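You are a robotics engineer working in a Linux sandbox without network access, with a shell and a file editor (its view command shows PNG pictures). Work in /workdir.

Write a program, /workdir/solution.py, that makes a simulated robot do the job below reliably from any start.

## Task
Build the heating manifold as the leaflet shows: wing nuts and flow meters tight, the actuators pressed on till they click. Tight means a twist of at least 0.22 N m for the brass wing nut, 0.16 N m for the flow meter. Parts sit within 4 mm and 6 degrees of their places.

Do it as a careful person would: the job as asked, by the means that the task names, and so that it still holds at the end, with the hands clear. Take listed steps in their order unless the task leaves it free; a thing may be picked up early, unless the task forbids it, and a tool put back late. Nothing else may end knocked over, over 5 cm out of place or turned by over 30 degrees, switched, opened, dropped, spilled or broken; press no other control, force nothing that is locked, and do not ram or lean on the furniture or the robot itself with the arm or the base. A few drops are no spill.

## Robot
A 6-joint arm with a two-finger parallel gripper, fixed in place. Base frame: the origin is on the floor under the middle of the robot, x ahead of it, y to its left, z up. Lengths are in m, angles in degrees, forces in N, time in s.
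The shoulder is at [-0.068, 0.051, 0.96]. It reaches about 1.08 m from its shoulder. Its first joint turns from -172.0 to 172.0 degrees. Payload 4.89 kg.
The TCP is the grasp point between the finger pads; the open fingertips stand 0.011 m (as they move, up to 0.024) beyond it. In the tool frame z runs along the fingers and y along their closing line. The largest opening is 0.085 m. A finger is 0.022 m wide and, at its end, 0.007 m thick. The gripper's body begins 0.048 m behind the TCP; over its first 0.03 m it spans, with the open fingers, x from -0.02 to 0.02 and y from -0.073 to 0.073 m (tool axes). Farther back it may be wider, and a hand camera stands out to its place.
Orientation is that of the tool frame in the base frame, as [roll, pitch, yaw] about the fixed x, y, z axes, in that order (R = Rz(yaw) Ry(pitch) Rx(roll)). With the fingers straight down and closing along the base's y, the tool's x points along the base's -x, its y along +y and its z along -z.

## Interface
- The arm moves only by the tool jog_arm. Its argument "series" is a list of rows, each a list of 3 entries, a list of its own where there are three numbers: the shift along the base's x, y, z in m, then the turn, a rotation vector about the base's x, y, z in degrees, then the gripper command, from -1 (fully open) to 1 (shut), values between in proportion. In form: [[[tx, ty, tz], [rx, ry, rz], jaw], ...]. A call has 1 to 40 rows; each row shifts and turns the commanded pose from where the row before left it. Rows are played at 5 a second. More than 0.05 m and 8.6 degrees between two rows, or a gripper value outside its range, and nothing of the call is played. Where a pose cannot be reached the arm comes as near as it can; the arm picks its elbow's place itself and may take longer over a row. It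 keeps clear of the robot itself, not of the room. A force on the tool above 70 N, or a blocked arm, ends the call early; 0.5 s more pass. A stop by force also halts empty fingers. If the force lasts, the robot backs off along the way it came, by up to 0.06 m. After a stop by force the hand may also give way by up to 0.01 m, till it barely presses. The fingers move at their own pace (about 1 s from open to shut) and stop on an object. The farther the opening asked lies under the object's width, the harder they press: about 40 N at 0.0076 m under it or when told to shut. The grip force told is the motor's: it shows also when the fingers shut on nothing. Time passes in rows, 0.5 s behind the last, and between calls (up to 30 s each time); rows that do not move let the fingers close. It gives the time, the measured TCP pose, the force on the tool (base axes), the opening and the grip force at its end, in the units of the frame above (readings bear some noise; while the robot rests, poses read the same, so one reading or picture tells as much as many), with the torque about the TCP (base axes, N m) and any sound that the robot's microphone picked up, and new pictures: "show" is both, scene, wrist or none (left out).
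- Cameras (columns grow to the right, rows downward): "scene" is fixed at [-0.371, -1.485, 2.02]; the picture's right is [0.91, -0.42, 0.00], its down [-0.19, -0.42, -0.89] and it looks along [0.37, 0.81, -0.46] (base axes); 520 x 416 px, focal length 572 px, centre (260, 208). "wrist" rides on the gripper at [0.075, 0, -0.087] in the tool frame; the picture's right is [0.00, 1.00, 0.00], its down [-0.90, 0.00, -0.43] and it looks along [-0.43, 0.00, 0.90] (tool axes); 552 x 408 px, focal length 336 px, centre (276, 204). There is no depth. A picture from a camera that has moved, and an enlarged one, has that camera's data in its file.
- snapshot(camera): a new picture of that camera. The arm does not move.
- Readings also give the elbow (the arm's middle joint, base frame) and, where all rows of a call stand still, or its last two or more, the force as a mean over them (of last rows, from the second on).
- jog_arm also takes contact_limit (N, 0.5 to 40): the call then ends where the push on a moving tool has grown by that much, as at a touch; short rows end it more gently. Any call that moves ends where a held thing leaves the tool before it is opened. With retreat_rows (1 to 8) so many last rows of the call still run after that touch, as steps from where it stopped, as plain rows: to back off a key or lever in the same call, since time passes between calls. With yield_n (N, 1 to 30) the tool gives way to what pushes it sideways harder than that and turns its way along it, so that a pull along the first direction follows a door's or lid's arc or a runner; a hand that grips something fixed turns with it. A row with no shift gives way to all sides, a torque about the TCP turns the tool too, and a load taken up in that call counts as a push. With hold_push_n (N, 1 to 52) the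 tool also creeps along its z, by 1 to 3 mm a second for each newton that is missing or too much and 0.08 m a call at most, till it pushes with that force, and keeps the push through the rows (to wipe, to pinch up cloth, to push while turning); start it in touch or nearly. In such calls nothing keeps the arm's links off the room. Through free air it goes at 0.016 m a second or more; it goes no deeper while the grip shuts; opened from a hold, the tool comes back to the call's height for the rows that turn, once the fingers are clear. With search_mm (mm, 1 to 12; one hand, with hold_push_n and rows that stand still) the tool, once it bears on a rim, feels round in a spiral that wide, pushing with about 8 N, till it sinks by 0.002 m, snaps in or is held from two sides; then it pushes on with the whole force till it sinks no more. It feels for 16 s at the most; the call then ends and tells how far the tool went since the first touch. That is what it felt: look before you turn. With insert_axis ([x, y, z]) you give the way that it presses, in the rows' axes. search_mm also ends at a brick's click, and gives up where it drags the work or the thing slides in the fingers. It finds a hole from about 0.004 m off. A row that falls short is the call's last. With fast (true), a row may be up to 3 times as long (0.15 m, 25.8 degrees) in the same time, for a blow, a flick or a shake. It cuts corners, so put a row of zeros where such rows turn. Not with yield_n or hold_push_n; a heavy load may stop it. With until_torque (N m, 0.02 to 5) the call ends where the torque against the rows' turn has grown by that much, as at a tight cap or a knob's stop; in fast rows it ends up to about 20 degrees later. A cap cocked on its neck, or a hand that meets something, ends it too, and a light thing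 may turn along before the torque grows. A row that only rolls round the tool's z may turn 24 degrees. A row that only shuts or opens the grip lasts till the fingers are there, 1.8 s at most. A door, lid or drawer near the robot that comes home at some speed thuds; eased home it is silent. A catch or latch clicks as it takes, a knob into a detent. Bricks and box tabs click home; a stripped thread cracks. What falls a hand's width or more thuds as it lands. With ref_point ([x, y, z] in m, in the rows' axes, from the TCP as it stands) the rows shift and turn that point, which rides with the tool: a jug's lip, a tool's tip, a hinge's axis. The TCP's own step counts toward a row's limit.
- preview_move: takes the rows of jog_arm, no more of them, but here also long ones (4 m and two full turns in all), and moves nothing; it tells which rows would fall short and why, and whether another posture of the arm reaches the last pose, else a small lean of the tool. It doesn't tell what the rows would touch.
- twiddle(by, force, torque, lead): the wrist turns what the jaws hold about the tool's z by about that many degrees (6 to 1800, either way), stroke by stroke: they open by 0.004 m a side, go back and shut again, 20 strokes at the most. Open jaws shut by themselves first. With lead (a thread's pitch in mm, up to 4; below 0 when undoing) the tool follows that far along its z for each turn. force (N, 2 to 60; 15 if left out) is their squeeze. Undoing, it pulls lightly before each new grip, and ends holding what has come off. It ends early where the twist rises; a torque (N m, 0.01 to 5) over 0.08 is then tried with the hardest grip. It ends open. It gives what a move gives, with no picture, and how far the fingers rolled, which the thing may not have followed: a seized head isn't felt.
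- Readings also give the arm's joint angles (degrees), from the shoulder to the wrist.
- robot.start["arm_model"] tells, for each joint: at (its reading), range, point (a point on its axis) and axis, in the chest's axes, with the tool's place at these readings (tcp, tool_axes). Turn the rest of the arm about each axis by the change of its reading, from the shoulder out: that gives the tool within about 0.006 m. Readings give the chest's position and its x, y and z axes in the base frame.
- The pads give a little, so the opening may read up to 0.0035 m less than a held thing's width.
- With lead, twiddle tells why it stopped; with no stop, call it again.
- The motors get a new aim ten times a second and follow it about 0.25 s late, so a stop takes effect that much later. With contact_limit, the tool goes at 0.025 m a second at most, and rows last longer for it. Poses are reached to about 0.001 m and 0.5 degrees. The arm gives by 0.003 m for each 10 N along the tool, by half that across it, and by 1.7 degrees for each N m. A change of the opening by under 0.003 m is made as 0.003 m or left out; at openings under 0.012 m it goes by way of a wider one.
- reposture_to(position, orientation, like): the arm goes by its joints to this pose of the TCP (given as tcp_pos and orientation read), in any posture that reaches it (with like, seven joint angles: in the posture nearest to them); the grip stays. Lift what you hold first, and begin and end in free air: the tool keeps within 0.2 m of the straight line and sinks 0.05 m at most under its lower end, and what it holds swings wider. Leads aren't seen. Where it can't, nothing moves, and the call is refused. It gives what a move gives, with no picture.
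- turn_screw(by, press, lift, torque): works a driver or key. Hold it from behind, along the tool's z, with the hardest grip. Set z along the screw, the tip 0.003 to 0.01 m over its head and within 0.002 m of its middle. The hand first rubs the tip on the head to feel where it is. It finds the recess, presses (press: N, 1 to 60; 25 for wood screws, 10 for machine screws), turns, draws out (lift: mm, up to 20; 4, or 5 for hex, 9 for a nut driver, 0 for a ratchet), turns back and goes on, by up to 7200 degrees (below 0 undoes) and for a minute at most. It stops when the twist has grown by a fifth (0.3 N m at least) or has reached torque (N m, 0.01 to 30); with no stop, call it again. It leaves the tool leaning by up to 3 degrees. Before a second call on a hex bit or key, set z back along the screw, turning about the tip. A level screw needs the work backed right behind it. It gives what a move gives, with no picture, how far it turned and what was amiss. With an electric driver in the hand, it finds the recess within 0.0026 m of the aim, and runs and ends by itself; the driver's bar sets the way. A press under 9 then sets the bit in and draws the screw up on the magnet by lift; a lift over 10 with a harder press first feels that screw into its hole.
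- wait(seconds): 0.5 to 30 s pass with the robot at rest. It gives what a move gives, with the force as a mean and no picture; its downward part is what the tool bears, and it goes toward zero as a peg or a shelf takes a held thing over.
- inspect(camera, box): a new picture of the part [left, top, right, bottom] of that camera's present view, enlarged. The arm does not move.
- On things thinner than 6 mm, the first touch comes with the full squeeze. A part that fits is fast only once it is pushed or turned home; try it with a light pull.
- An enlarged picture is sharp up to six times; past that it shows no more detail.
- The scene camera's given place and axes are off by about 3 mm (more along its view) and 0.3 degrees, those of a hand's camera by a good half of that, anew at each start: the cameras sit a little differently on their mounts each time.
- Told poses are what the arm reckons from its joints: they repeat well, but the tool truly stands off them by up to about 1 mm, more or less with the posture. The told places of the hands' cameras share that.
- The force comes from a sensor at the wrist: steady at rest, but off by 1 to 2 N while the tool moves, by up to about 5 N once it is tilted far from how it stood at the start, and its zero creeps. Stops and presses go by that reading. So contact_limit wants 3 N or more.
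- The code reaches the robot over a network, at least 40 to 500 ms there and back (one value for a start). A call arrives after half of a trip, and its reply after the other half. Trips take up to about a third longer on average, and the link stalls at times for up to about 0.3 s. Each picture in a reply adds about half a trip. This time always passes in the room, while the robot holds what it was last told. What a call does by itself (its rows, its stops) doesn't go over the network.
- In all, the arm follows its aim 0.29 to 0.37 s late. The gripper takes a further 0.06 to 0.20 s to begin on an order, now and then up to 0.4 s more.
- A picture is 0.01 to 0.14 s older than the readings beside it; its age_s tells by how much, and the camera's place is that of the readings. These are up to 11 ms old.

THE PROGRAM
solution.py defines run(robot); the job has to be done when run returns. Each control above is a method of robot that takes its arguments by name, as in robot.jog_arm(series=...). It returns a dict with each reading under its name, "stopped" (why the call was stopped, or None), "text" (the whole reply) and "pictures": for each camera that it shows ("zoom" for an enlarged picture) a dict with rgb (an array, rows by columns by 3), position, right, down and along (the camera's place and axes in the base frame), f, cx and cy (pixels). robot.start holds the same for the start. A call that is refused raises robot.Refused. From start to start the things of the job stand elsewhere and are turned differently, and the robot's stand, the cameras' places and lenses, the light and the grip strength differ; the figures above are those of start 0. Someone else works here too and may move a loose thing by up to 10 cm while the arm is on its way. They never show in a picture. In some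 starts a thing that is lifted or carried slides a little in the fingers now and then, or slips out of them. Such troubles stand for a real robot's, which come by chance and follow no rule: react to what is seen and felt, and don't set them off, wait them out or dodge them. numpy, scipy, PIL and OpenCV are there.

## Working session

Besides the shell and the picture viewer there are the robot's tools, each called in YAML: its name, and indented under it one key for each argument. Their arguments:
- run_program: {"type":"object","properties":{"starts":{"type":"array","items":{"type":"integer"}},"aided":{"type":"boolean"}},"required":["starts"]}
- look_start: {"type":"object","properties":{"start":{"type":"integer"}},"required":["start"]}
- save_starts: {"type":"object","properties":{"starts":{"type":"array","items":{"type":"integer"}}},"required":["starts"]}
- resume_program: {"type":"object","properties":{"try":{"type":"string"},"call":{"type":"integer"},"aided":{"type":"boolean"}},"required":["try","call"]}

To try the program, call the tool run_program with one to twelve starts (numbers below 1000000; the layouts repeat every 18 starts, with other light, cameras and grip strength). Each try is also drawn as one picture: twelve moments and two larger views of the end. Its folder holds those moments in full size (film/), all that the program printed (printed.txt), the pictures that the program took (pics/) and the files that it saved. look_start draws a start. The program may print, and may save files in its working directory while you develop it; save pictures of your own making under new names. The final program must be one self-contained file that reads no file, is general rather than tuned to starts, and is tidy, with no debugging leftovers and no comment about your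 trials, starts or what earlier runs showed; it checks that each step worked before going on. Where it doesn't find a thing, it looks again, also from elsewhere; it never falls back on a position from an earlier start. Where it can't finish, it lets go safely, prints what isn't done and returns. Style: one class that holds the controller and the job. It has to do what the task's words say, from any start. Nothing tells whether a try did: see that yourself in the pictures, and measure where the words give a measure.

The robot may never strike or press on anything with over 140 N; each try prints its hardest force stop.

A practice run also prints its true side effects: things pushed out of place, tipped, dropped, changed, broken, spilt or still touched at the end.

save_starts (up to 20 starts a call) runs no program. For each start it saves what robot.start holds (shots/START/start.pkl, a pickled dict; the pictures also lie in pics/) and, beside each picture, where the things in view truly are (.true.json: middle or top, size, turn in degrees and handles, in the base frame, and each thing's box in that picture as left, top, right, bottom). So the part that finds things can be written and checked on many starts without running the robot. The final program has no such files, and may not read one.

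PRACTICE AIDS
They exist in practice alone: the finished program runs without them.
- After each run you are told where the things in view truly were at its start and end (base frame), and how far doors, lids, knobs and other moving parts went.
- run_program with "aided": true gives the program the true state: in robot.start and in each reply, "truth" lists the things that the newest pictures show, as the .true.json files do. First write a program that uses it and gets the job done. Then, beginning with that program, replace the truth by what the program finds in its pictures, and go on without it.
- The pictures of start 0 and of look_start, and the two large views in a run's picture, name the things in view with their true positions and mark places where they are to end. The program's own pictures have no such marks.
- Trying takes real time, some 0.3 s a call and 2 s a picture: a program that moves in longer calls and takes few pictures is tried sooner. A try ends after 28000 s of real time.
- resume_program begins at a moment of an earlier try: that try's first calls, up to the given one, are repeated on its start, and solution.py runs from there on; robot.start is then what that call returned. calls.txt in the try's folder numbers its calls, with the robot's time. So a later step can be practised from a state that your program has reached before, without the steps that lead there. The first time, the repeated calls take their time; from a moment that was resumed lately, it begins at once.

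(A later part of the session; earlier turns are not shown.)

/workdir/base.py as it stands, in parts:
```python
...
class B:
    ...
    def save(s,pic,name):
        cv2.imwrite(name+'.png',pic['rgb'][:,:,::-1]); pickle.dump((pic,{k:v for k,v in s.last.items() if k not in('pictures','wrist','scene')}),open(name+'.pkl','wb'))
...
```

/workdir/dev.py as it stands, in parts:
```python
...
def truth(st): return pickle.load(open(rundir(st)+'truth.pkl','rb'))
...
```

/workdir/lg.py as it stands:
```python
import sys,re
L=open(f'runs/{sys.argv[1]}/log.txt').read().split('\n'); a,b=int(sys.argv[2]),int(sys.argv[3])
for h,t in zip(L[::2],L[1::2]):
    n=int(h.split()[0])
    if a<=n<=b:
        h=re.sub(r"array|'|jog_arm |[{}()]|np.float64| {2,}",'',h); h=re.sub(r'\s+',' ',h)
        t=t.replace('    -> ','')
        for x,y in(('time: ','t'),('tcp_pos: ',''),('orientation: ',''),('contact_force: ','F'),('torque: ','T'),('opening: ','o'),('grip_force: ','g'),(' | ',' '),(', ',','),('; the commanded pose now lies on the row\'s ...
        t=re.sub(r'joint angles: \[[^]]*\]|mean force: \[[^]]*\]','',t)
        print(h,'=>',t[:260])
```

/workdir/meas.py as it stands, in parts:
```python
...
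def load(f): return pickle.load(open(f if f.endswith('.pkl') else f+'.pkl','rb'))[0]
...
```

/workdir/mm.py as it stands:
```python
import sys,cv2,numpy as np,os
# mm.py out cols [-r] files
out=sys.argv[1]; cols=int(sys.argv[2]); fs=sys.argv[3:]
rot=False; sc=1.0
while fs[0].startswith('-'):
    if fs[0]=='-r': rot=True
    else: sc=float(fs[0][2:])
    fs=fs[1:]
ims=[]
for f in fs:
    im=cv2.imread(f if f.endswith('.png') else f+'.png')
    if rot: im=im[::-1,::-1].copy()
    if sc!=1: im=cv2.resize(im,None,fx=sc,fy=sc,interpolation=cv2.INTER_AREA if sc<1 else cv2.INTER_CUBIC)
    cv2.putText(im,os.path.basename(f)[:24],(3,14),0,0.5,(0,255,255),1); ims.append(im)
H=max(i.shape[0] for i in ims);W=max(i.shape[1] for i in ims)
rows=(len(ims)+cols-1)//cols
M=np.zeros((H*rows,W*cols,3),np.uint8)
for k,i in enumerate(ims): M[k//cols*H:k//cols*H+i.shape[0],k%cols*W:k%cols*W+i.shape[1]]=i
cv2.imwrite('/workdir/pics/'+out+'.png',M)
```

```bash
cd /workdir && python3 - <<'E'
import cv2,numpy as np
ims=[]
for f in ['runs/022_start0/o162.png','runs/022_start1/o162.png','runs/022_start0/o155.png','runs/022_start0/o086.png']:
    im=cv2.imread(f); g=(im[:,:,1]==255)&(im[:,:,0]==0); ys,xs=np.nonzero(g); cx,cy=int(xs.mean()),int(ys.mean())
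    im=cv2.copyMakeBorder(im,100,100,100,100,0); c=im[cy+100-70:cy+100+70,cx+100-70:cx+100+70]
    ims.append(cv2.resize(c,None,fx=2.5,fy=2.5,interpolation=cv2.INTER_CUBIC))
cv2.imwrite('pics/a.png',np.hstack(ims))
E
cut -c1-300 runs/022_start9/notes.txt | grep -v "found" | head -90 | tail -62
```

```text
106 t211 plan flow bar 0 flow bar final 0 0.00
108 t218 hover flow bar 0.65 [-0.   0.6  0. ] -0.19
110 t223 taken flow bar 0.47 [ 1.6 -0.5 -1.4] 1.41
113 t228 inhand flow bar 0.43 [-2.2  0.1  1.6] -0.43
113 t228 base 0.64 [-0.4  0.  -0. ] -0.12
115 t234 height flow bar -1.14
118 t238 true_up flow bar 0.56 [1.  0.3 0. ]
118 t238 plan return bar 0 return bar final 0 0.00
120 t241 hover return bar 0.61 [-0.4 -0.3  0. ] -0.58
122 t246 taken return bar 0.41 [ 0.8 -0.4 -0.2] 0.94
125 t251 inhand return bar 0.53 [ 1.  -0.2 -0.3] 1.15
125 t251 base 0.50 [-0.3  0.4 -0. ] 0.05
127 t257 height return bar -0.40
130 t261 true_up return bar 0.61 [-0.4 -0.2  0. ]
130 t261 plan clamp 0 clamp final 0 0.00
132 t265 hover clamp 0.60 [ 2.3 -1.7  0. ] 0.08
134 t271 taken clamp 0.45 [ 0.9 -0.5 -2.2] 1.38
137 t277 inhand clamp 0.54 [-0.5 -0.1  1.9] -1.00
137 t277 base 0.51 [ 0.1 -0.2 -0. ] 0.05
141 t283 height clamp 15.79
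141 t283 AGAIN clamp
144 t286 inhand clamp 0.51 [-2.  0.  1.] -0.50
144 t286 base 0.46 [-0.4  0.  -0. ] 0.02
146 t290 height clamp -1.94
148 t293 plan clamp 1 clamp final 0 0.00
150 t298 hover clamp 0.52 [-0.7 -0.9  0. ] 0.07
152 t303 taken clamp 0.51 [-1.1 -0.6  0.5] 0.49
155 t311 inhand clamp 0.56 [ 0.4  0.1 -0.4] 0.52
155 t311 base 0.46 [-0.4  0.2 -0. ] 0.04
159 t316 height clamp 17.75
159 t316 AGAIN clamp
162 t320 inhand clamp 0.56 [ 1.4  0.  -1.8] 0.95
162 t320 base 0.47 [ 0.2 -0.4 -0. ] -0.06
164 t323 height clamp 18.92
165 t343 SEARCH [ 1.6  2.8 -0.6] None
165 t343 height clamp -0.59
167 t346 plan nut 0 nut final 45 3.05
169 t355 hover nut 0.50 [ 0.7 -1.5  0. ] 0.64
171 t360 taken nut 0.52 [-2.2 -0.3  4.4] 3.62
173 t367 TROUBLE the arm stopped in row 24: the held thing left the tool; the commanded pose is now the measured one
174 t369 TROUBLE there is no clear way
175 t370 TROUBLE there is no clear way
176 t371 TROUBLE there is no clear way
177 t372 TROUBLE there is no clear way
Traceback (most recent call last):
  File "solution.py", line 1639, in run
    try: b.build(); print('DONE')
         ~~~~~~~^^
  File "solution.py", line 1597, in build
    self.persist(self.install, name, index)
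    ~~~~~~~~~~~~^^^^^^^^^^^^^^^^^^^^^^^^^^^
  File "solution.py", line 1577, in persist
    self.find_manifold()
    ~~~~~~~~~~~~~~~~~~^^
  File "solution.py", line 1198, in find_manifold
    view = self.look_at(self.spot(0, 0), self.ahead, 75, 0.45)
  File "solution.py", line 1045, in look_at
    self.travel(tool, WIDE_OPEN)
    ~~~~~~~~~~~^^^^^^^^^^^^^^^^^
  File "solution.py", line 1016, in travel
    raise Trouble("there is no clear way")
<run_path>.Trouble: there is no clear way
```

View /workdir/pics/a.png

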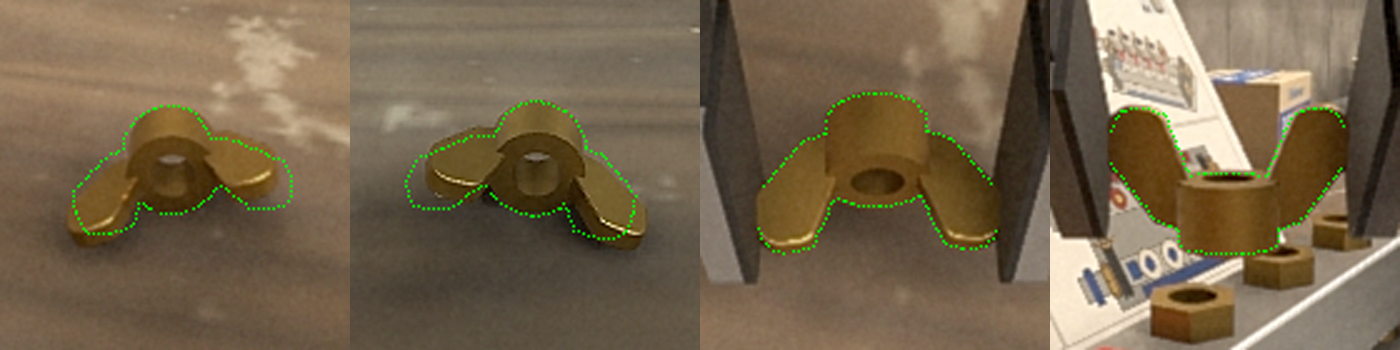

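```bash
cd /workdir && cat sst.py; python3 - <<'E'
import pickle
t=pickle.load(open('runs/005_start0/truth.pkl','rb'))
print(type(t)); 
x=t[0] if isinstance(t,list) else t
print(str(x)[:1500])
E
python3 lg.py 022_start9 171 176 | cut -c1-420; grep -c found runs/022_start9/notes.txt; grep found runs/022_start9/notes.txt | awk '{print $1,$2,$4,$5,$6,$7,$8}' | tail -50 | tr '\n' ';' | cut -c1-2500
```

```text
# sst.py RUN [stateN] : list things in a saved state against the layout's truth
from dev import *
import re
NAMES={'manifold frame':'frame','flow bar':'flow bar','return bar':'return bar','bar clamp':'clamp','lock ring':'ring','brass wing nut':'nut','flow meter':'meter','valve actuator':'actuator','meter holder':'holder','leaflet':'leaflet'}
for run in sys.argv[1:]:
    run,_,n=run.partition(':')
    f=f'runs/{run}/state{int(n):03d}.pkl' if n else sorted(glob.glob(f'runs/{run}/state*.pkl'))[0]
    S=pickle.load(open(f,'rb')); st=int(run.split('start')[1])%18; T=truth(st); out=[]
    for t in S['things']:
        c=middle_of(t.name,t.pose); d=min([np.hypot(*(np.array(q['centre'])-c)[:2])*1e3 for q in T if NAMES.get(q['name'])==t.name],default=999)
        tilt=round(angle(t.pose[:3,2],Z))
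        out.append(t.name[:3]+('%.0f'%d if d<20 else '(%.3f,%.3f)'%tuple(c[:2]))+('^%d'%tilt if tilt!=round(angle(KINDS[t.name].rests[0][:3,2],Z)) else '')+('#%d'%t.seat if t.seat is not None else ''))
    print(run,len(out),' '.join(out),'mount',(S['mount']-MOUNT)[:3,3]*1e3,turn_between(MOUNT,S['mount']).round(2))
<class 'list'>
{'name': 'manifold frame', 'centre': [0.552, 0.66, 0.785], 'size': [0.32, 0.17, 0.089], 'yaw': -51.0, 'tilt': 0, 'foot_top_z': [0.74, 0.829]}
171 show: wrist, rows: 1, d: [0., 0., 0.], r: [0., 0., 0.], jaw: 1.0 => t360.4 [0.7593,0.1879,0.7652] [-179.7,45.0,-88.6] F[0.3,0.4,-1.9]  T[0.2,-0.01,0.04] o0.0388 g50.4  joints allow a turn about the tool's z of: [280.0,-70.0]
172 rows: 2, d: [-0.19, -0., 50.], r: [0., 0., 0.], jaw: 1.0 => t361.8 [0.7592,0.1878,0.8153] [-179.7,45.0,-88.6] F[-0.1,0.2,-3.2] T[0.28,-0.02,-0.01] o0.0388 g50.4  joints allow a turn about the tool's z of: [280.0,-70.0]
173 rows: 27, d: [-340.05,516.45,63.], r: [-76.11, -26.65,56.64], jaw: 1.0 => t367.5 [0.4202,0.7059,0.9678] [-179.9,-44.8,-49.1] F[-0.6,0.1,-0.2] T[-0.02,-0.09,0.03] o0.0 g36.4  joints allow a turn about the tool's z of: [230.0,-110.0] heard: thud stopped in row 24: the held thing left the tool
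174 rows: 3, d: [-0.06, -0.05, 60.], r: [0., 0., 0.], jaw: 1.0 => t369.0 [0.4201,0.7064,1.0276] [-179.8,-44.7,-49.1] F[-0.5,0.4,-0.4] T[-0.09,-0.06,-0.02] o0.0 g36.3  joints allow a turn about the tool's z of: [230.0,-110.0]
175 rows: 2, d: [-0.11, -0.1 , 60.], r: [0., 0., 0.], jaw: 1.0 => t370.1 [0.4203,0.7046,1.0389] [-179.6,-44.7,-49.2] F[-1.1,-0.1,-0.8] T[-0.06,-0.16,0.06] o0.0 g36.3  out of reach,approached as far as the arm can: row 1 (row 1: joint 3 at its end (1 is at the shoulder); short by 0.019 m and 0.0 degrees) joints allow a turn a
176 rows: 3, d: [-0.22, -0.2 , 60.], r: [0., 0., 0.], jaw: 1.0 => t371.3 [0.4198,0.7027,1.0482] [-179.3,-44.6,-49.2] F[-0.9,-0.2,-0.4] T[-0.05,-0.14,0.03] o0.0 g36.3  out of reach,approached as far as the arm can: row 1 (row 1: joint 3 at its end (1 is at the shoulder); short by 0.011 m and 0.0 degrees) joints allow a turn a
32
2 t3 frame 0.53 [517.2 588.7] ;22 t41 return bar 0.71 [405.6 488.8];22 t41 flow bar 0.58 [351.1 433.7];22 t41 leaflet 0.51 [628.8 842.5] ;stock return 0.79 | stock flow bar;30 t62 holder 0.30 [883.4 50.3] ;30 t62 holder 0.26 [332.4 574.5] ;30 t62 actuator 0.60 [720.9 492.1] ;30 t62 actuator 0.59 [762.9 575.7] ;30 t62 actuator 0.56 [614.2 356.4] ;30 t62 actuator 0.55 [698.1 94.2] ;34 t76 actuator 0.66 [698.6 94.2] ;34 t76 ring 0.80 [392.1 831.8] ;34 t76 ring 0.76 [ 91.6 705.8];34 t76 ring 0.72 [195.6 608.2] ;34 t76 ring 0.71 [128.4 618.5] ;34 t76 nut 0.66 [758.9 204. ];34 t76 meter 0.65 [188.4 713.6] ;34 t76 nut 0.61 [874.2 534.5] ;34 t76 meter 0.60 [292.1 773.6] ;34 t76 meter 0.60 [292.7 678.3] ;34 t76 meter 0.51 [299.8 980. ];38 t90 clamp 0.79 [699.5 296. ];38 t90 clamp 0.74 [533.5 262.2] ;38 t90 clamp 0.47 [256.7 540. ];38 t90 clamp 0.44 [ 127.2 1114.7];38 t90 clamp 0.38 [312.7 574.9] ;38 t90 clamp 0.32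 [237.1 890.6] ;stock return 0.80 | stock flow bar;58 t129 meter 0.50 [299.5 980.8] ;stock return 0.73 | stock flow bar;stock return 0.70 | stock flow bar;
```

```bash
cd /workdir && cat > crop.py <<'E'
# crop.py OUT half scale files... : crops overlays round their green outline
import cv2,numpy as np,sys
out,h,sc=sys.argv[1],int(sys.argv[2]),float(sys.argv[3]); ims=[]
for f in sys.argv[4:]:
    im=cv2.imread('runs/'+f+'.png'); g=(im[:,:,1]==255)&(im[:,:,0]==0); ys,xs=np.nonzero(g); cx,cy=(int(xs.mean()),int(ys.mean())) if len(xs) else (276,204)
    im=cv2.copyMakeBorder(im,h,h,h,h,0); c=cv2.resize(im[cy:cy+2*h,cx:cx+2*h],None,fx=sc,fy=sc,interpolation=cv2.INTER_CUBIC)
    cv2.putText(c,f[-14:],(3,12),0,.4,(255,255,255)); ims.append(c)
n=min(len(ims),max(1,int(1500//ims[0].shape[1])))
while len(ims)%n: ims.append(ims[0]*0)
cv2.imwrite('pics/'+out+'.png',np.vstack([np.hstack(ims[i:i+n]) for i in range(0,len(ims),n)]))
E
python3 crop.py a 70 2.5 022_start9/o169 022_start9/o171 022_start0/o081 022_start0/o083; ls runs/022_start9/film
```

```text
00_0s.png
01_19s.png
02_40s.png
03_71s.png
04_105s.png
05_125s.png
06_150s.png
07_180s.png
08_217s.png
09_272s.png
10_322s.png
11_373s.png
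```

View /workdir/pics/a.png

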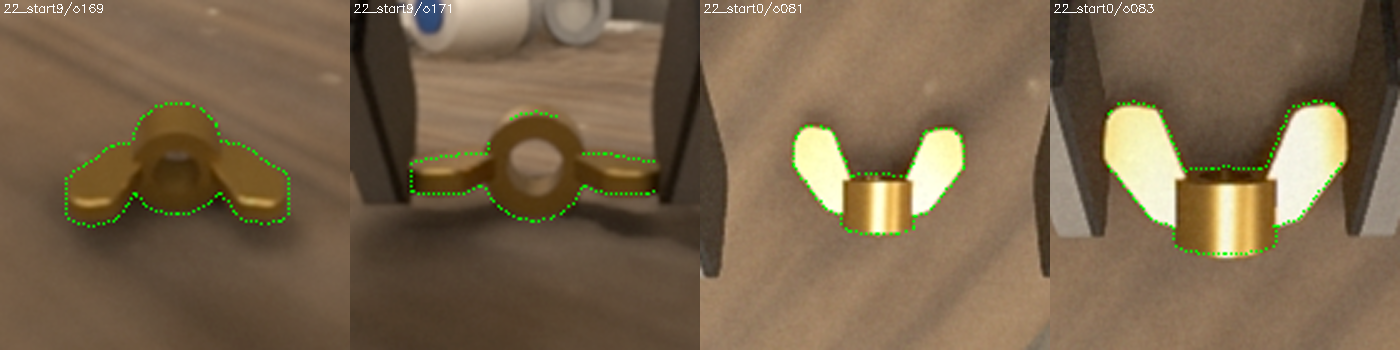

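```bash
cd /workdir && python3 -c "
from PIL import Image
im=Image.open('runs/022_start9/film.png'); print(im.size)
w,h=im.size
im.crop((0,int(h*0.6),w,h)).save('pics/a.png')"
```

```text
(1280, 1000)
```

View /workdir/pics/a.png

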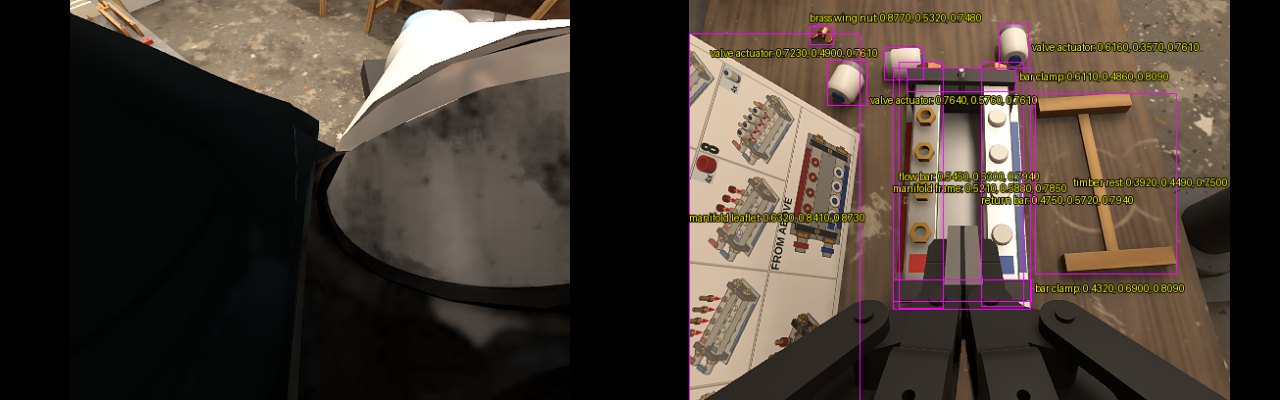

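```bash
cd /workdir; python3 mm.py a 3 -s0.9 runs/022_start9/o150.png runs/022_start9/o152.png runs/022_start9/o155.png runs/022_start9/b155.png runs/022_start9/o162.png runs/022_start9/b162.png; python3 sst.py 022_start9 022_start0 022_start1 022_start13; python3 lg.py 022_start9 156 166 | cut -c1-230
```

```text
022_start9 22 fra1 ret0 flo1 lea(0.629,0.842) tim(0.393,0.449) hol(0.241,0.857) act(0.721,0.492) act0 act1 act1 rin2 rin1 rin1 rin2 nut1 met2 nut5 met(0.292,0.773) met2 cla3 cla1 met2 mount [-1.5662 -1.7004 -1.7995] [-0.07  0.04  0.11]
022_start0 23 fra1 ret1 flo0 lea(0.756,0.813) tim(0.441,0.474) car(1.125,0.489) hol(0.319,0.871) act1 act1 act0 act1 rin0 rin1 rin0 rin1 nut0 met1 met0 met(0.207,0.977) nut1 met1 cla1 cla1 mount [ 0.8459 -0.138  -3.662 ] [-0.11 -0.07  0.06]
022_start1 23 fra0 ret1 flo1 lea(0.800,0.687) tim(0.467,0.376) car(1.160,0.383) hol(0.354,0.764) act1 act0 act(0.740,0.064) act1 rin1 rin0 rin0 rin0 met0 met(0.449,0.950) met0 nut1 met0 nut1 cla0 cla0 mount [-2.6636  0.2762  2.3238] [-0.03  0.05  0.11]
022_start13 23 fra0 ret1 flo1 lea(0.671,0.710) tim(0.362,0.390) car(1.055,0.420) hol2 act1 act1 act1 act1 rin1 rin0 rin0 rin0 met0 met1 nut0 nut1 met1 met1 cla0 cla1 mount [ 1.7015 -1.2413  0.3514] [-0.19  0.11  0.01]
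156 contact_limit: 6, rows: 1, d: [ -0.46,0.09, -19.65], r: [-0.02, -0.28, -0.2 ], jaw: 1.0 => t313.2 [0.6074,0.4878,0.8536] [179.9,-0.3,40.8] F[-0.3,0.1,-0.6] T[-0.01,-0.04,0.0] o0.02 g50.9  joints allow a turn about the tool's z
157 contact_limit: 6, rows: 1, d: [ 0.54, -0.11,0.65], r: [0.01, 0.14, 0.3 ], jaw: 1.0 => t314.2 [0.6084,0.4879,0.8547] [179.9,-0.3,41.3] F[-0.4,-0.2,-0.6] T[0.02,-0.08,-0.01] o0.02 g50.4  joints allow a turn about the tool's z of
158 contact_limit: 6, rows: 1, d: [-0.46, -0.21, -0.45], r: [ 0.01,0.14, -0.2 ], jaw: 1.0 => t315.4 [0.6086,0.487,0.8543] [-179.8,0.0,40.9] F[0.1,0.2,-0.6] T[-0.04,0.01,-0.02] o0.02 g50.5  joints allow a turn about the tool's z of
159 contact_limit: 4, rows: 1, d: [ -0.66,0.69, -29.75], r: [-0.02, -0.28,0.2 ], jaw: 1.0 => t316.8 [0.608,0.4871,0.8483] [-179.9,-0.1,40.9] F[0.3,0.9,-0.3] T[-0.02,-0.09,-0.02] o0.02 g50.9  joints allow a turn about the tool's z 
160 rows: 1, d: [ 0.,0., 20.95], r: [0., 0., 0.], jaw: 1.0 => t317.8 [0.6077,0.4866,0.869] [-179.8,0.0,40.9] F[0.0,0.4,-0.9] T[-0.04,-0.01,-0.02] o0.02 g50.9  joints allow a turn about the tool's z of: [0.0,-340.0]
161 rows: 2, d: [0.24, 1.09, 4.25], r: [-0.02, -0.28,0.2 ], jaw: 1.0 => t319.1 [0.6078,0.4884,0.874] [179.8,-0.4,41.4] F[-0.2,0.1,-1.2] T[-0.02,-0.03,-0.04] o0.02 g50.7  joints allow a turn about the tool's z of: [0.0,-340.0]
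162 show: wrist, rows: 1, d: [0., 0., 0.], r: [0., 0., 0.], jaw: 1.0 => t320.1 [0.6078,0.4884,0.8739] [179.8,-0.4,41.4] F[0.0,0.1,-1.4]  T[-0.01,0.0,-0.03] o0.02 g51.1  joints allow a turn about the tool's z of: [0.0,-340.0]
163 contact_limit: 6, rows: 1, d: [ -0.21,-1.57, -20.72], r: [ 0.02,0.28, -0.36], jaw: 1.0 => t322.0 [0.6078,0.4867,0.8532] [-179.8,0.0,40.9] F[0.3,0.1,-0.1] T[-0.02,0.05,0.0] o0.02 g51.1  joints allow a turn about the tool's z of
164 contact_limit: 4, rows: 1, d: [ -0.21,0.13, -29.72], r: [-0.02, -0.28,0.14], jaw: 1.0 => t323.3 [0.6079,0.4871,0.8484] [-179.9,-0.1,40.9] F[0.5,0.9,-0.3] T[-0.02,-0.06,-0.01] o0.02 g50.6  joints allow a turn about the tool's z
165 hold_push_n: 10, search_mm: 4, insert_axis: [0, 0, -1], rows: 3, d: [0., 0., 0.], r: [0., 0., 0.], jaw: 1.0 => t343.4 [0.6109,0.4878,0.8289] [179.8,0.4,39.3] F[-14.8,-7.7,9.2]  T[0.01,-0.1,-0.06] o0.02 g51.1  joints allow a tu
166 rows: 1, d: [0., 0., 0.], r: [0., 0., 0.], jaw: 0.28 => t345.2 [0.6114,0.4878,0.8285] [179.8,0.4,39.3] F[-0.3,0.0,-0.4]  T[0.0,-0.04,0.0] o0.0304 g0.1  joints allow a turn about the tool's z of: [0.0,-340.0]
```

View /workdir/pics/a.png

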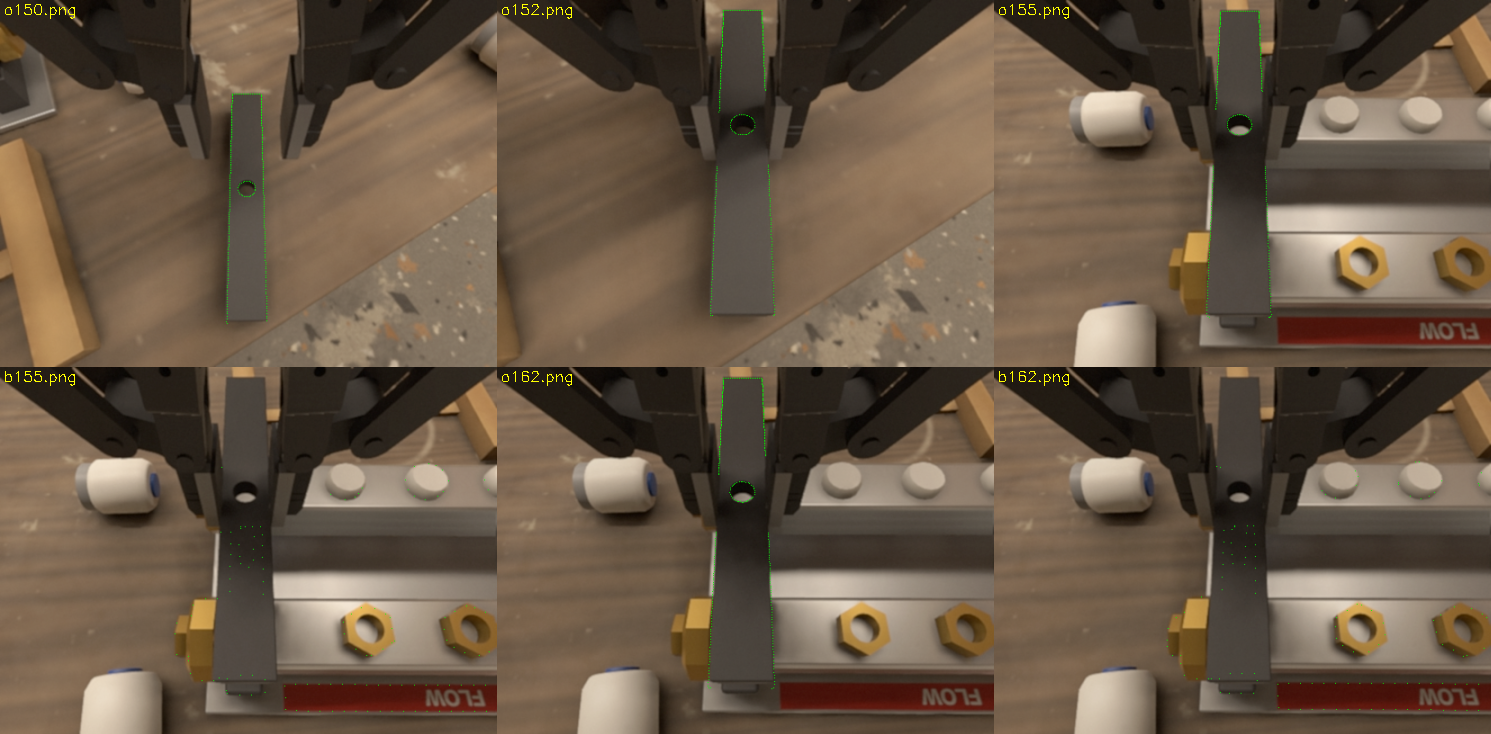

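```bash
cd /workdir && cut -c1-200 runs/022_start13/notes.txt | grep -v "found\|^stock" | sed -n 1,75p; python3 lg.py 022_start13 94 112 | cut -c1-200
```

```text
34 t68 plan flow bar 0 flow bar final 0 0.00
36 t80 hover flow bar 0.58 [-1.3  0.7  0. ] -0.05
38 t84 taken flow bar 0.39 [-0.5 -0.4 -0.4] -0.28
41 t92 inhand flow bar 0.40 [ 0.1  0.4 -0.1] 0.50
41 t92 base 0.64 [ 0.4 -0.3  0. ] -0.05
45 t100 height flow bar -0.29
48 t104 true_up flow bar 0.47 [-0.4  0.5  0. ]
48 t104 plan return bar 0 return bar final 0 0.00
50 t110 hover return bar 0.59 [-0.4 -0.3  0. ] -0.25
52 t115 taken return bar 0.45 [ 0.8 -0.1 -1. ] 0.60
55 t123 inhand return bar 0.16 [ 0.5  0.  -0.1] 0.78
55 t123 base 0.35 [-1.1 -0.2  0. ] 0.17
59 t131 height return bar -0.48
62 t135 true_up return bar 0.27 [-0.7 -0.2  0. ]
62 t135 plan clamp 0 clamp final 0 0.00
64 t142 hover clamp 0.53 [0.4 0.2 0. ] 0.29
66 t147 taken clamp 0.51 [ 1.6 -0.3 -2.7] -0.44
69 t158 inhand clamp 0.52 [-2.9 -0.1  4.1] 3.82
69 t158 base 0.50 [-0.  -0.3  0. ] -0.52
73 t163 height clamp -2.33
75 t166 plan clamp 1 clamp final 0 0.00
77 t175 hover clamp 0.70 [0.9 0.2 0. ] -0.23
79 t180 taken clamp 0.51 [ 1.9 -0.2 -3.6] 0.27
82 t186 inhand clamp 0.41 [-2.1  0.   0.7] 0.68
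82 t186 base 0.44 [-1.1 -0.9  0. ] 0.45
84 t190 height clamp -0.48
86 t193 plan nut 0 nut final 45 3.05
88 t199 hover nut 0.76 [0. 1. 0.] -5.61
90 t204 taken nut 0.64 [ 1.3 -0.1 -2.1] -0.70
93 t211 inhand nut 0.58 [-3.9 -0.   5.9] 1.31
93 t211 base 0.43 [-0.2 -0.7 -0. ] -0.40
97 t216 height nut 1.03
100 t219 AGAIN nut
103 t222 inhand nut 0.55 [-0.9  0.   1.4] 2.92
103 t222 base 0.40 [-0.3 -0.2 -0. ] -0.07
108 t228 height nut 0.64
112 t242 SEARCH [ 0.3  4.5 -5.6] stopped in row 3: it sank and bears again, or is held from two sides; the commanded pose is now the measured one
112 t242 height nut -5.58
112 t242 AGAIN nut
115 t245 inhand nut 0.22 [-2.1  0.1  2. ] 7.64
115 t245 base 0.36 [-0.2 -0.3 -0. ] -0.01
120 t251 height nut -5.22
121 t261 SEARCH [ 0.6  2.7 -7.5] stopped in row 3: it sank and bears again, or is held from two sides; the commanded pose is now the measured one
121 t261 height nut -7.53
121 t261 AGAIN nut
124 t264 inhand nut 0.28 [-6.2 -0.4  8.1] 1.59
124 t264 base 0.33 [ 0.4  0.  -0. ] 0.11
128 t269 height nut -7.46
129 t281 SEARCH [  3.9   2.  -15.6] stopped in row 3: it sank and bears again, or is held from two sides; the commanded pose is now the measured one
129 t281 height nut -15.62
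129 t281 AGAIN nut
130 t282 TROUBLE the nut did not go into its seat
133 t290 inhand nut 0.12 [2.8 0.  2. ] -0.27
135 t293 put nut -6.27
139 t299 base 0.59 [-0.9 -0.2 -0. ] 0.08
145 t311 hover nut 0.13 [ 4.  -4.8  0. ] 7.00
145 t311 TROUBLE the nut is not where it was
148 t317 base 0.57 [-0.1 -0.4 -0. ] 0.12
156 t333 plan nut 0 nut final 0 0.00
158 t337 hover nut 0.77 [-0.5 -0.8  0. ] 0.22
160 t342 taken nut 0.75 [-0.4 -0.3  0.4] -0.53
163 t349 inhand nut 0.60 [-2.8  0.1  3.6] -0.23
163 t349 base 0.42 [-0.2 -0.  -0. ] -0.20
166 t353 height nut -2.95
172 t360 window -160 160
174 t367 base 0.51 [ 0.6  1.1 -0. ] 0.38
174 t367 on top nut 0.51 [ 1.  -1.1  0. ] 2.54
p38.4/3 s2 p38.4/0 s2 p38.9/1 s0 p38.9/1 s1 p38.9/0 s1 p38.9/1 s0 p38.9/0 s1 p38.9/1 s0 p38.9/1 s0 p38.9/0 s0 p38.9/1 s0 p38.9/1 s1 p38.9/1 snug 2184 : the torque grew by th | s0 t 0.04 t 0.14 t 0.13 
212 t481 plan nut 1 nut STOPOVER 0 0.41
214 t486 hover nut 0.70 [0.6 0.9 0. ] 1.44
216 t491 taken nut 0.74 [-0.2 -0.1  0.7] 0.98
219 t499 inhand nut 0.81 [-1.  -0.1  1.5] -0.92
223 t504 put nut -0.89
225 t506 plan nut 1 nut final 45 3.05
227 t514 hover nut 0.30 [ 3.5 -2.7  0. ] -18.36
94 contact_limit: 6, rows: 1, d: [ -4.3 ,-4.97, -17.4 ], r: [-0.27,0.15, -0.47], jaw: 1.0 => t213.3 [0.5401,0.4546,0.8613] [-179.9,44.7,-133.0] F[-0.7,-0.7,-0.2] T[0.04,-0.08,0.02] o0.0389 g42.7  join
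95 contact_limit: 6, rows: 1, d: [-0.4 ,0.53, -0.1 ], r: [ 0.19, -0.08,0.07], jaw: 1.0 => t214.2 [0.5392,0.4553,0.8612] [180.0,45.1,-133.1] F[-0.7,-0.7,-0.4] T[0.05,-0.09,0.02] o0.0389 g42.0  joints a
96 contact_limit: 4, rows: 1, d: [0.5 ,-0.17, -13.], r: [-0.15,0.14,0.1 ], jaw: 1.0 => t215.5 [0.5401,0.455,0.8551] [-180.0,45.2,-133.1] F[-0.7,-0.8,0.7] T[0.05,-0.07,0.05] o0.0389 g42.8  joints allow
97 hold_push_n: 8, insert_axis: [0, 0, -1], rows: 3, d: [0., 0., 0.], r: [0., 0., 0.], jaw: 1.0 => t216.8 [0.5399,0.4548,0.8549] [180.0,45.7,-133.0] F[-0.8,-1.2,8.8]  T[0.23,-0.19,0.06] o0.0389 g42.8 
98 contact_limit: 3, rows: 1, d: [2.5, 0. , 0. ], r: [0., 0., 0.], jaw: 1.0 => t217.8 [0.5402,0.4548,0.855] [179.9,45.7,-133.1] F[-0.5,-1.2,0.3] T[0.15,-0.19,0.04] o0.0389 g42.3  joints allow a turn a
99 contact_limit: 3, rows: 1, d: [-2.5,0. ,0. ], r: [0., 0., 0.], jaw: 1.0 => t218.8 [0.5374,0.4549,0.855] [179.9,45.6,-133.0] F[-0.5,-0.8,-0.1] T[0.07,-0.09,0.05] o0.0389 g42.3  joints allow a turn a
100 rows: 1, d: [2.5, 0. , 0. ], r: [0., 0., 0.], jaw: 1.0 => t219.7 [0.5397,0.455,0.8552] [179.9,45.6,-133.0] F[-1.0,-0.6,-0.4] T[0.08,-0.14,0.02] o0.0389 g42.4  joints allow a turn about the tool's 
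101 rows: 1, d: [ 0.,0., 20.71], r: [0., 0., 0.], jaw: 1.0 => t220.7 [0.5399,0.4547,0.8754] [179.9,45.6,-133.0] F[-0.1,-1.0,-1.4] T[0.15,-0.1,0.09] o0.0389 g42.6  joints allow a turn about the tool's 
102 rows: 2, d: [-0.2 ,0.43,4.8 ], r: [-0.56,0.43, -0.07], jaw: 1.0 => t221.8 [0.5393,0.4553,0.8801] [-179.9,45.1,-132.9] F[-0.3,-0.5,-1.4] T[0.11,-0.13,0.02] o0.0389 g41.6  joints allow a turn about 
103 show: wrist, rows: 1, d: [0., 0., 0.], r: [0., 0., 0.], jaw: 1.0 => t222.8 [0.5394,0.4553,0.8799] [-179.9,45.1,-132.9] F[-0.5,-0.2,-1.2]  T[0.07,-0.13,-0.01] o0.0389 g42.4  joints allow a turn abo
104 contact_limit: 6, rows: 1, d: [ -0.2 ,-0.63, -18.81], r: [ 0.39, -0.27, -0.1 ], jaw: 1.0 => t224.4 [0.5393,0.4551,0.862] [179.9,45.6,-133.0] F[-0.8,-0.6,-0.3] T[0.05,-0.1,0.01] o0.0389 g42.5  join
105 contact_limit: 6, rows: 1, d: [-0.1 , -0.43, -0.91], r: [-0.07, -0.03, -0.14], jaw: 1.0 => t225.3 [0.5397,0.4537,0.8609] [179.9,45.6,-133.5] F[-0.7,-0.5,-0.1] T[0.02,-0.08,0.01] o0.0389 g41.8  joi
106 contact_limit: 6, rows: 1, d: [-0.5 ,0.97,0.19], r: [-0.07, -0.03,0.36], jaw: 1.0 => t226.3 [0.5392,0.4551,0.8606] [-179.9,45.1,-132.9] F[-0.5,-0.6,-0.8] T[0.06,-0.1,0.04] o0.0389 g41.9  joints al
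107 contact_limit: 4, rows: 1, d: [0.,-0.43, -12.51], r: [ 0.39, -0.27, -0.1 ], jaw: 1.0 => t227.6 [0.5392,0.4552,0.8547] [179.9,45.6,-133.0] F[-0.6,-0.4,1.0] T[0.03,-0.12,0.01] o0.0389 g42.9  joints 
108 hold_push_n: 8, insert_axis: [0, 0, -1], rows: 3, d: [0., 0., 0.], r: [0., 0., 0.], jaw: 1.0 => t228.9 [0.5391,0.4551,0.8545] [180.0,46.1,-132.9] F[-1.5,-0.9,7.7]  T[0.16,-0.18,0.02] o0.0389 g42.6
109 contact_limit: 3, rows: 1, d: [2.5, 0. , 0. ], r: [0., 0., 0.], jaw: 1.0 => t230.0 [0.5394,0.4549,0.8545] [179.9,46.1,-132.9] F[-0.5,-0.6,0.7] T[0.03,-0.12,0.0] o0.0389 g42.6  joints allow a turn 
110 contact_limit: 3, rows: 1, d: [-2.5,0. ,0. ], r: [0., 0., 0.], jaw: 1.0 => t231.0 [0.5371,0.4553,0.8545] [179.9,46.0,-132.9] F[-0.4,-0.8,-0.9] T[0.09,-0.08,0.06] o0.0389 g42.2  joints allow a turn
111 rows: 1, d: [2.5, 0. , 0. ], r: [0., 0., 0.], jaw: 1.0 => t231.9 [0.5394,0.4549,0.8544] [179.9,46.0,-132.9] F[-0.7,-0.7,-0.4] T[0.08,-0.1,0.04] o0.0389 g42.2  joints allow a turn about the tool's 
112 hold_push_n: 10, search_mm: 4, insert_axis: [0, 0, -1], rows: 3, d: [0., 0., 0.], r: [0., 0., 0.], jaw: 1.0 => t242.2 [0.5343,0.4509,0.847] [179.8,49.0,-135.0] F[-0.6,0.0,-0.1]  T[0.01,-0.08,0.03]
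```

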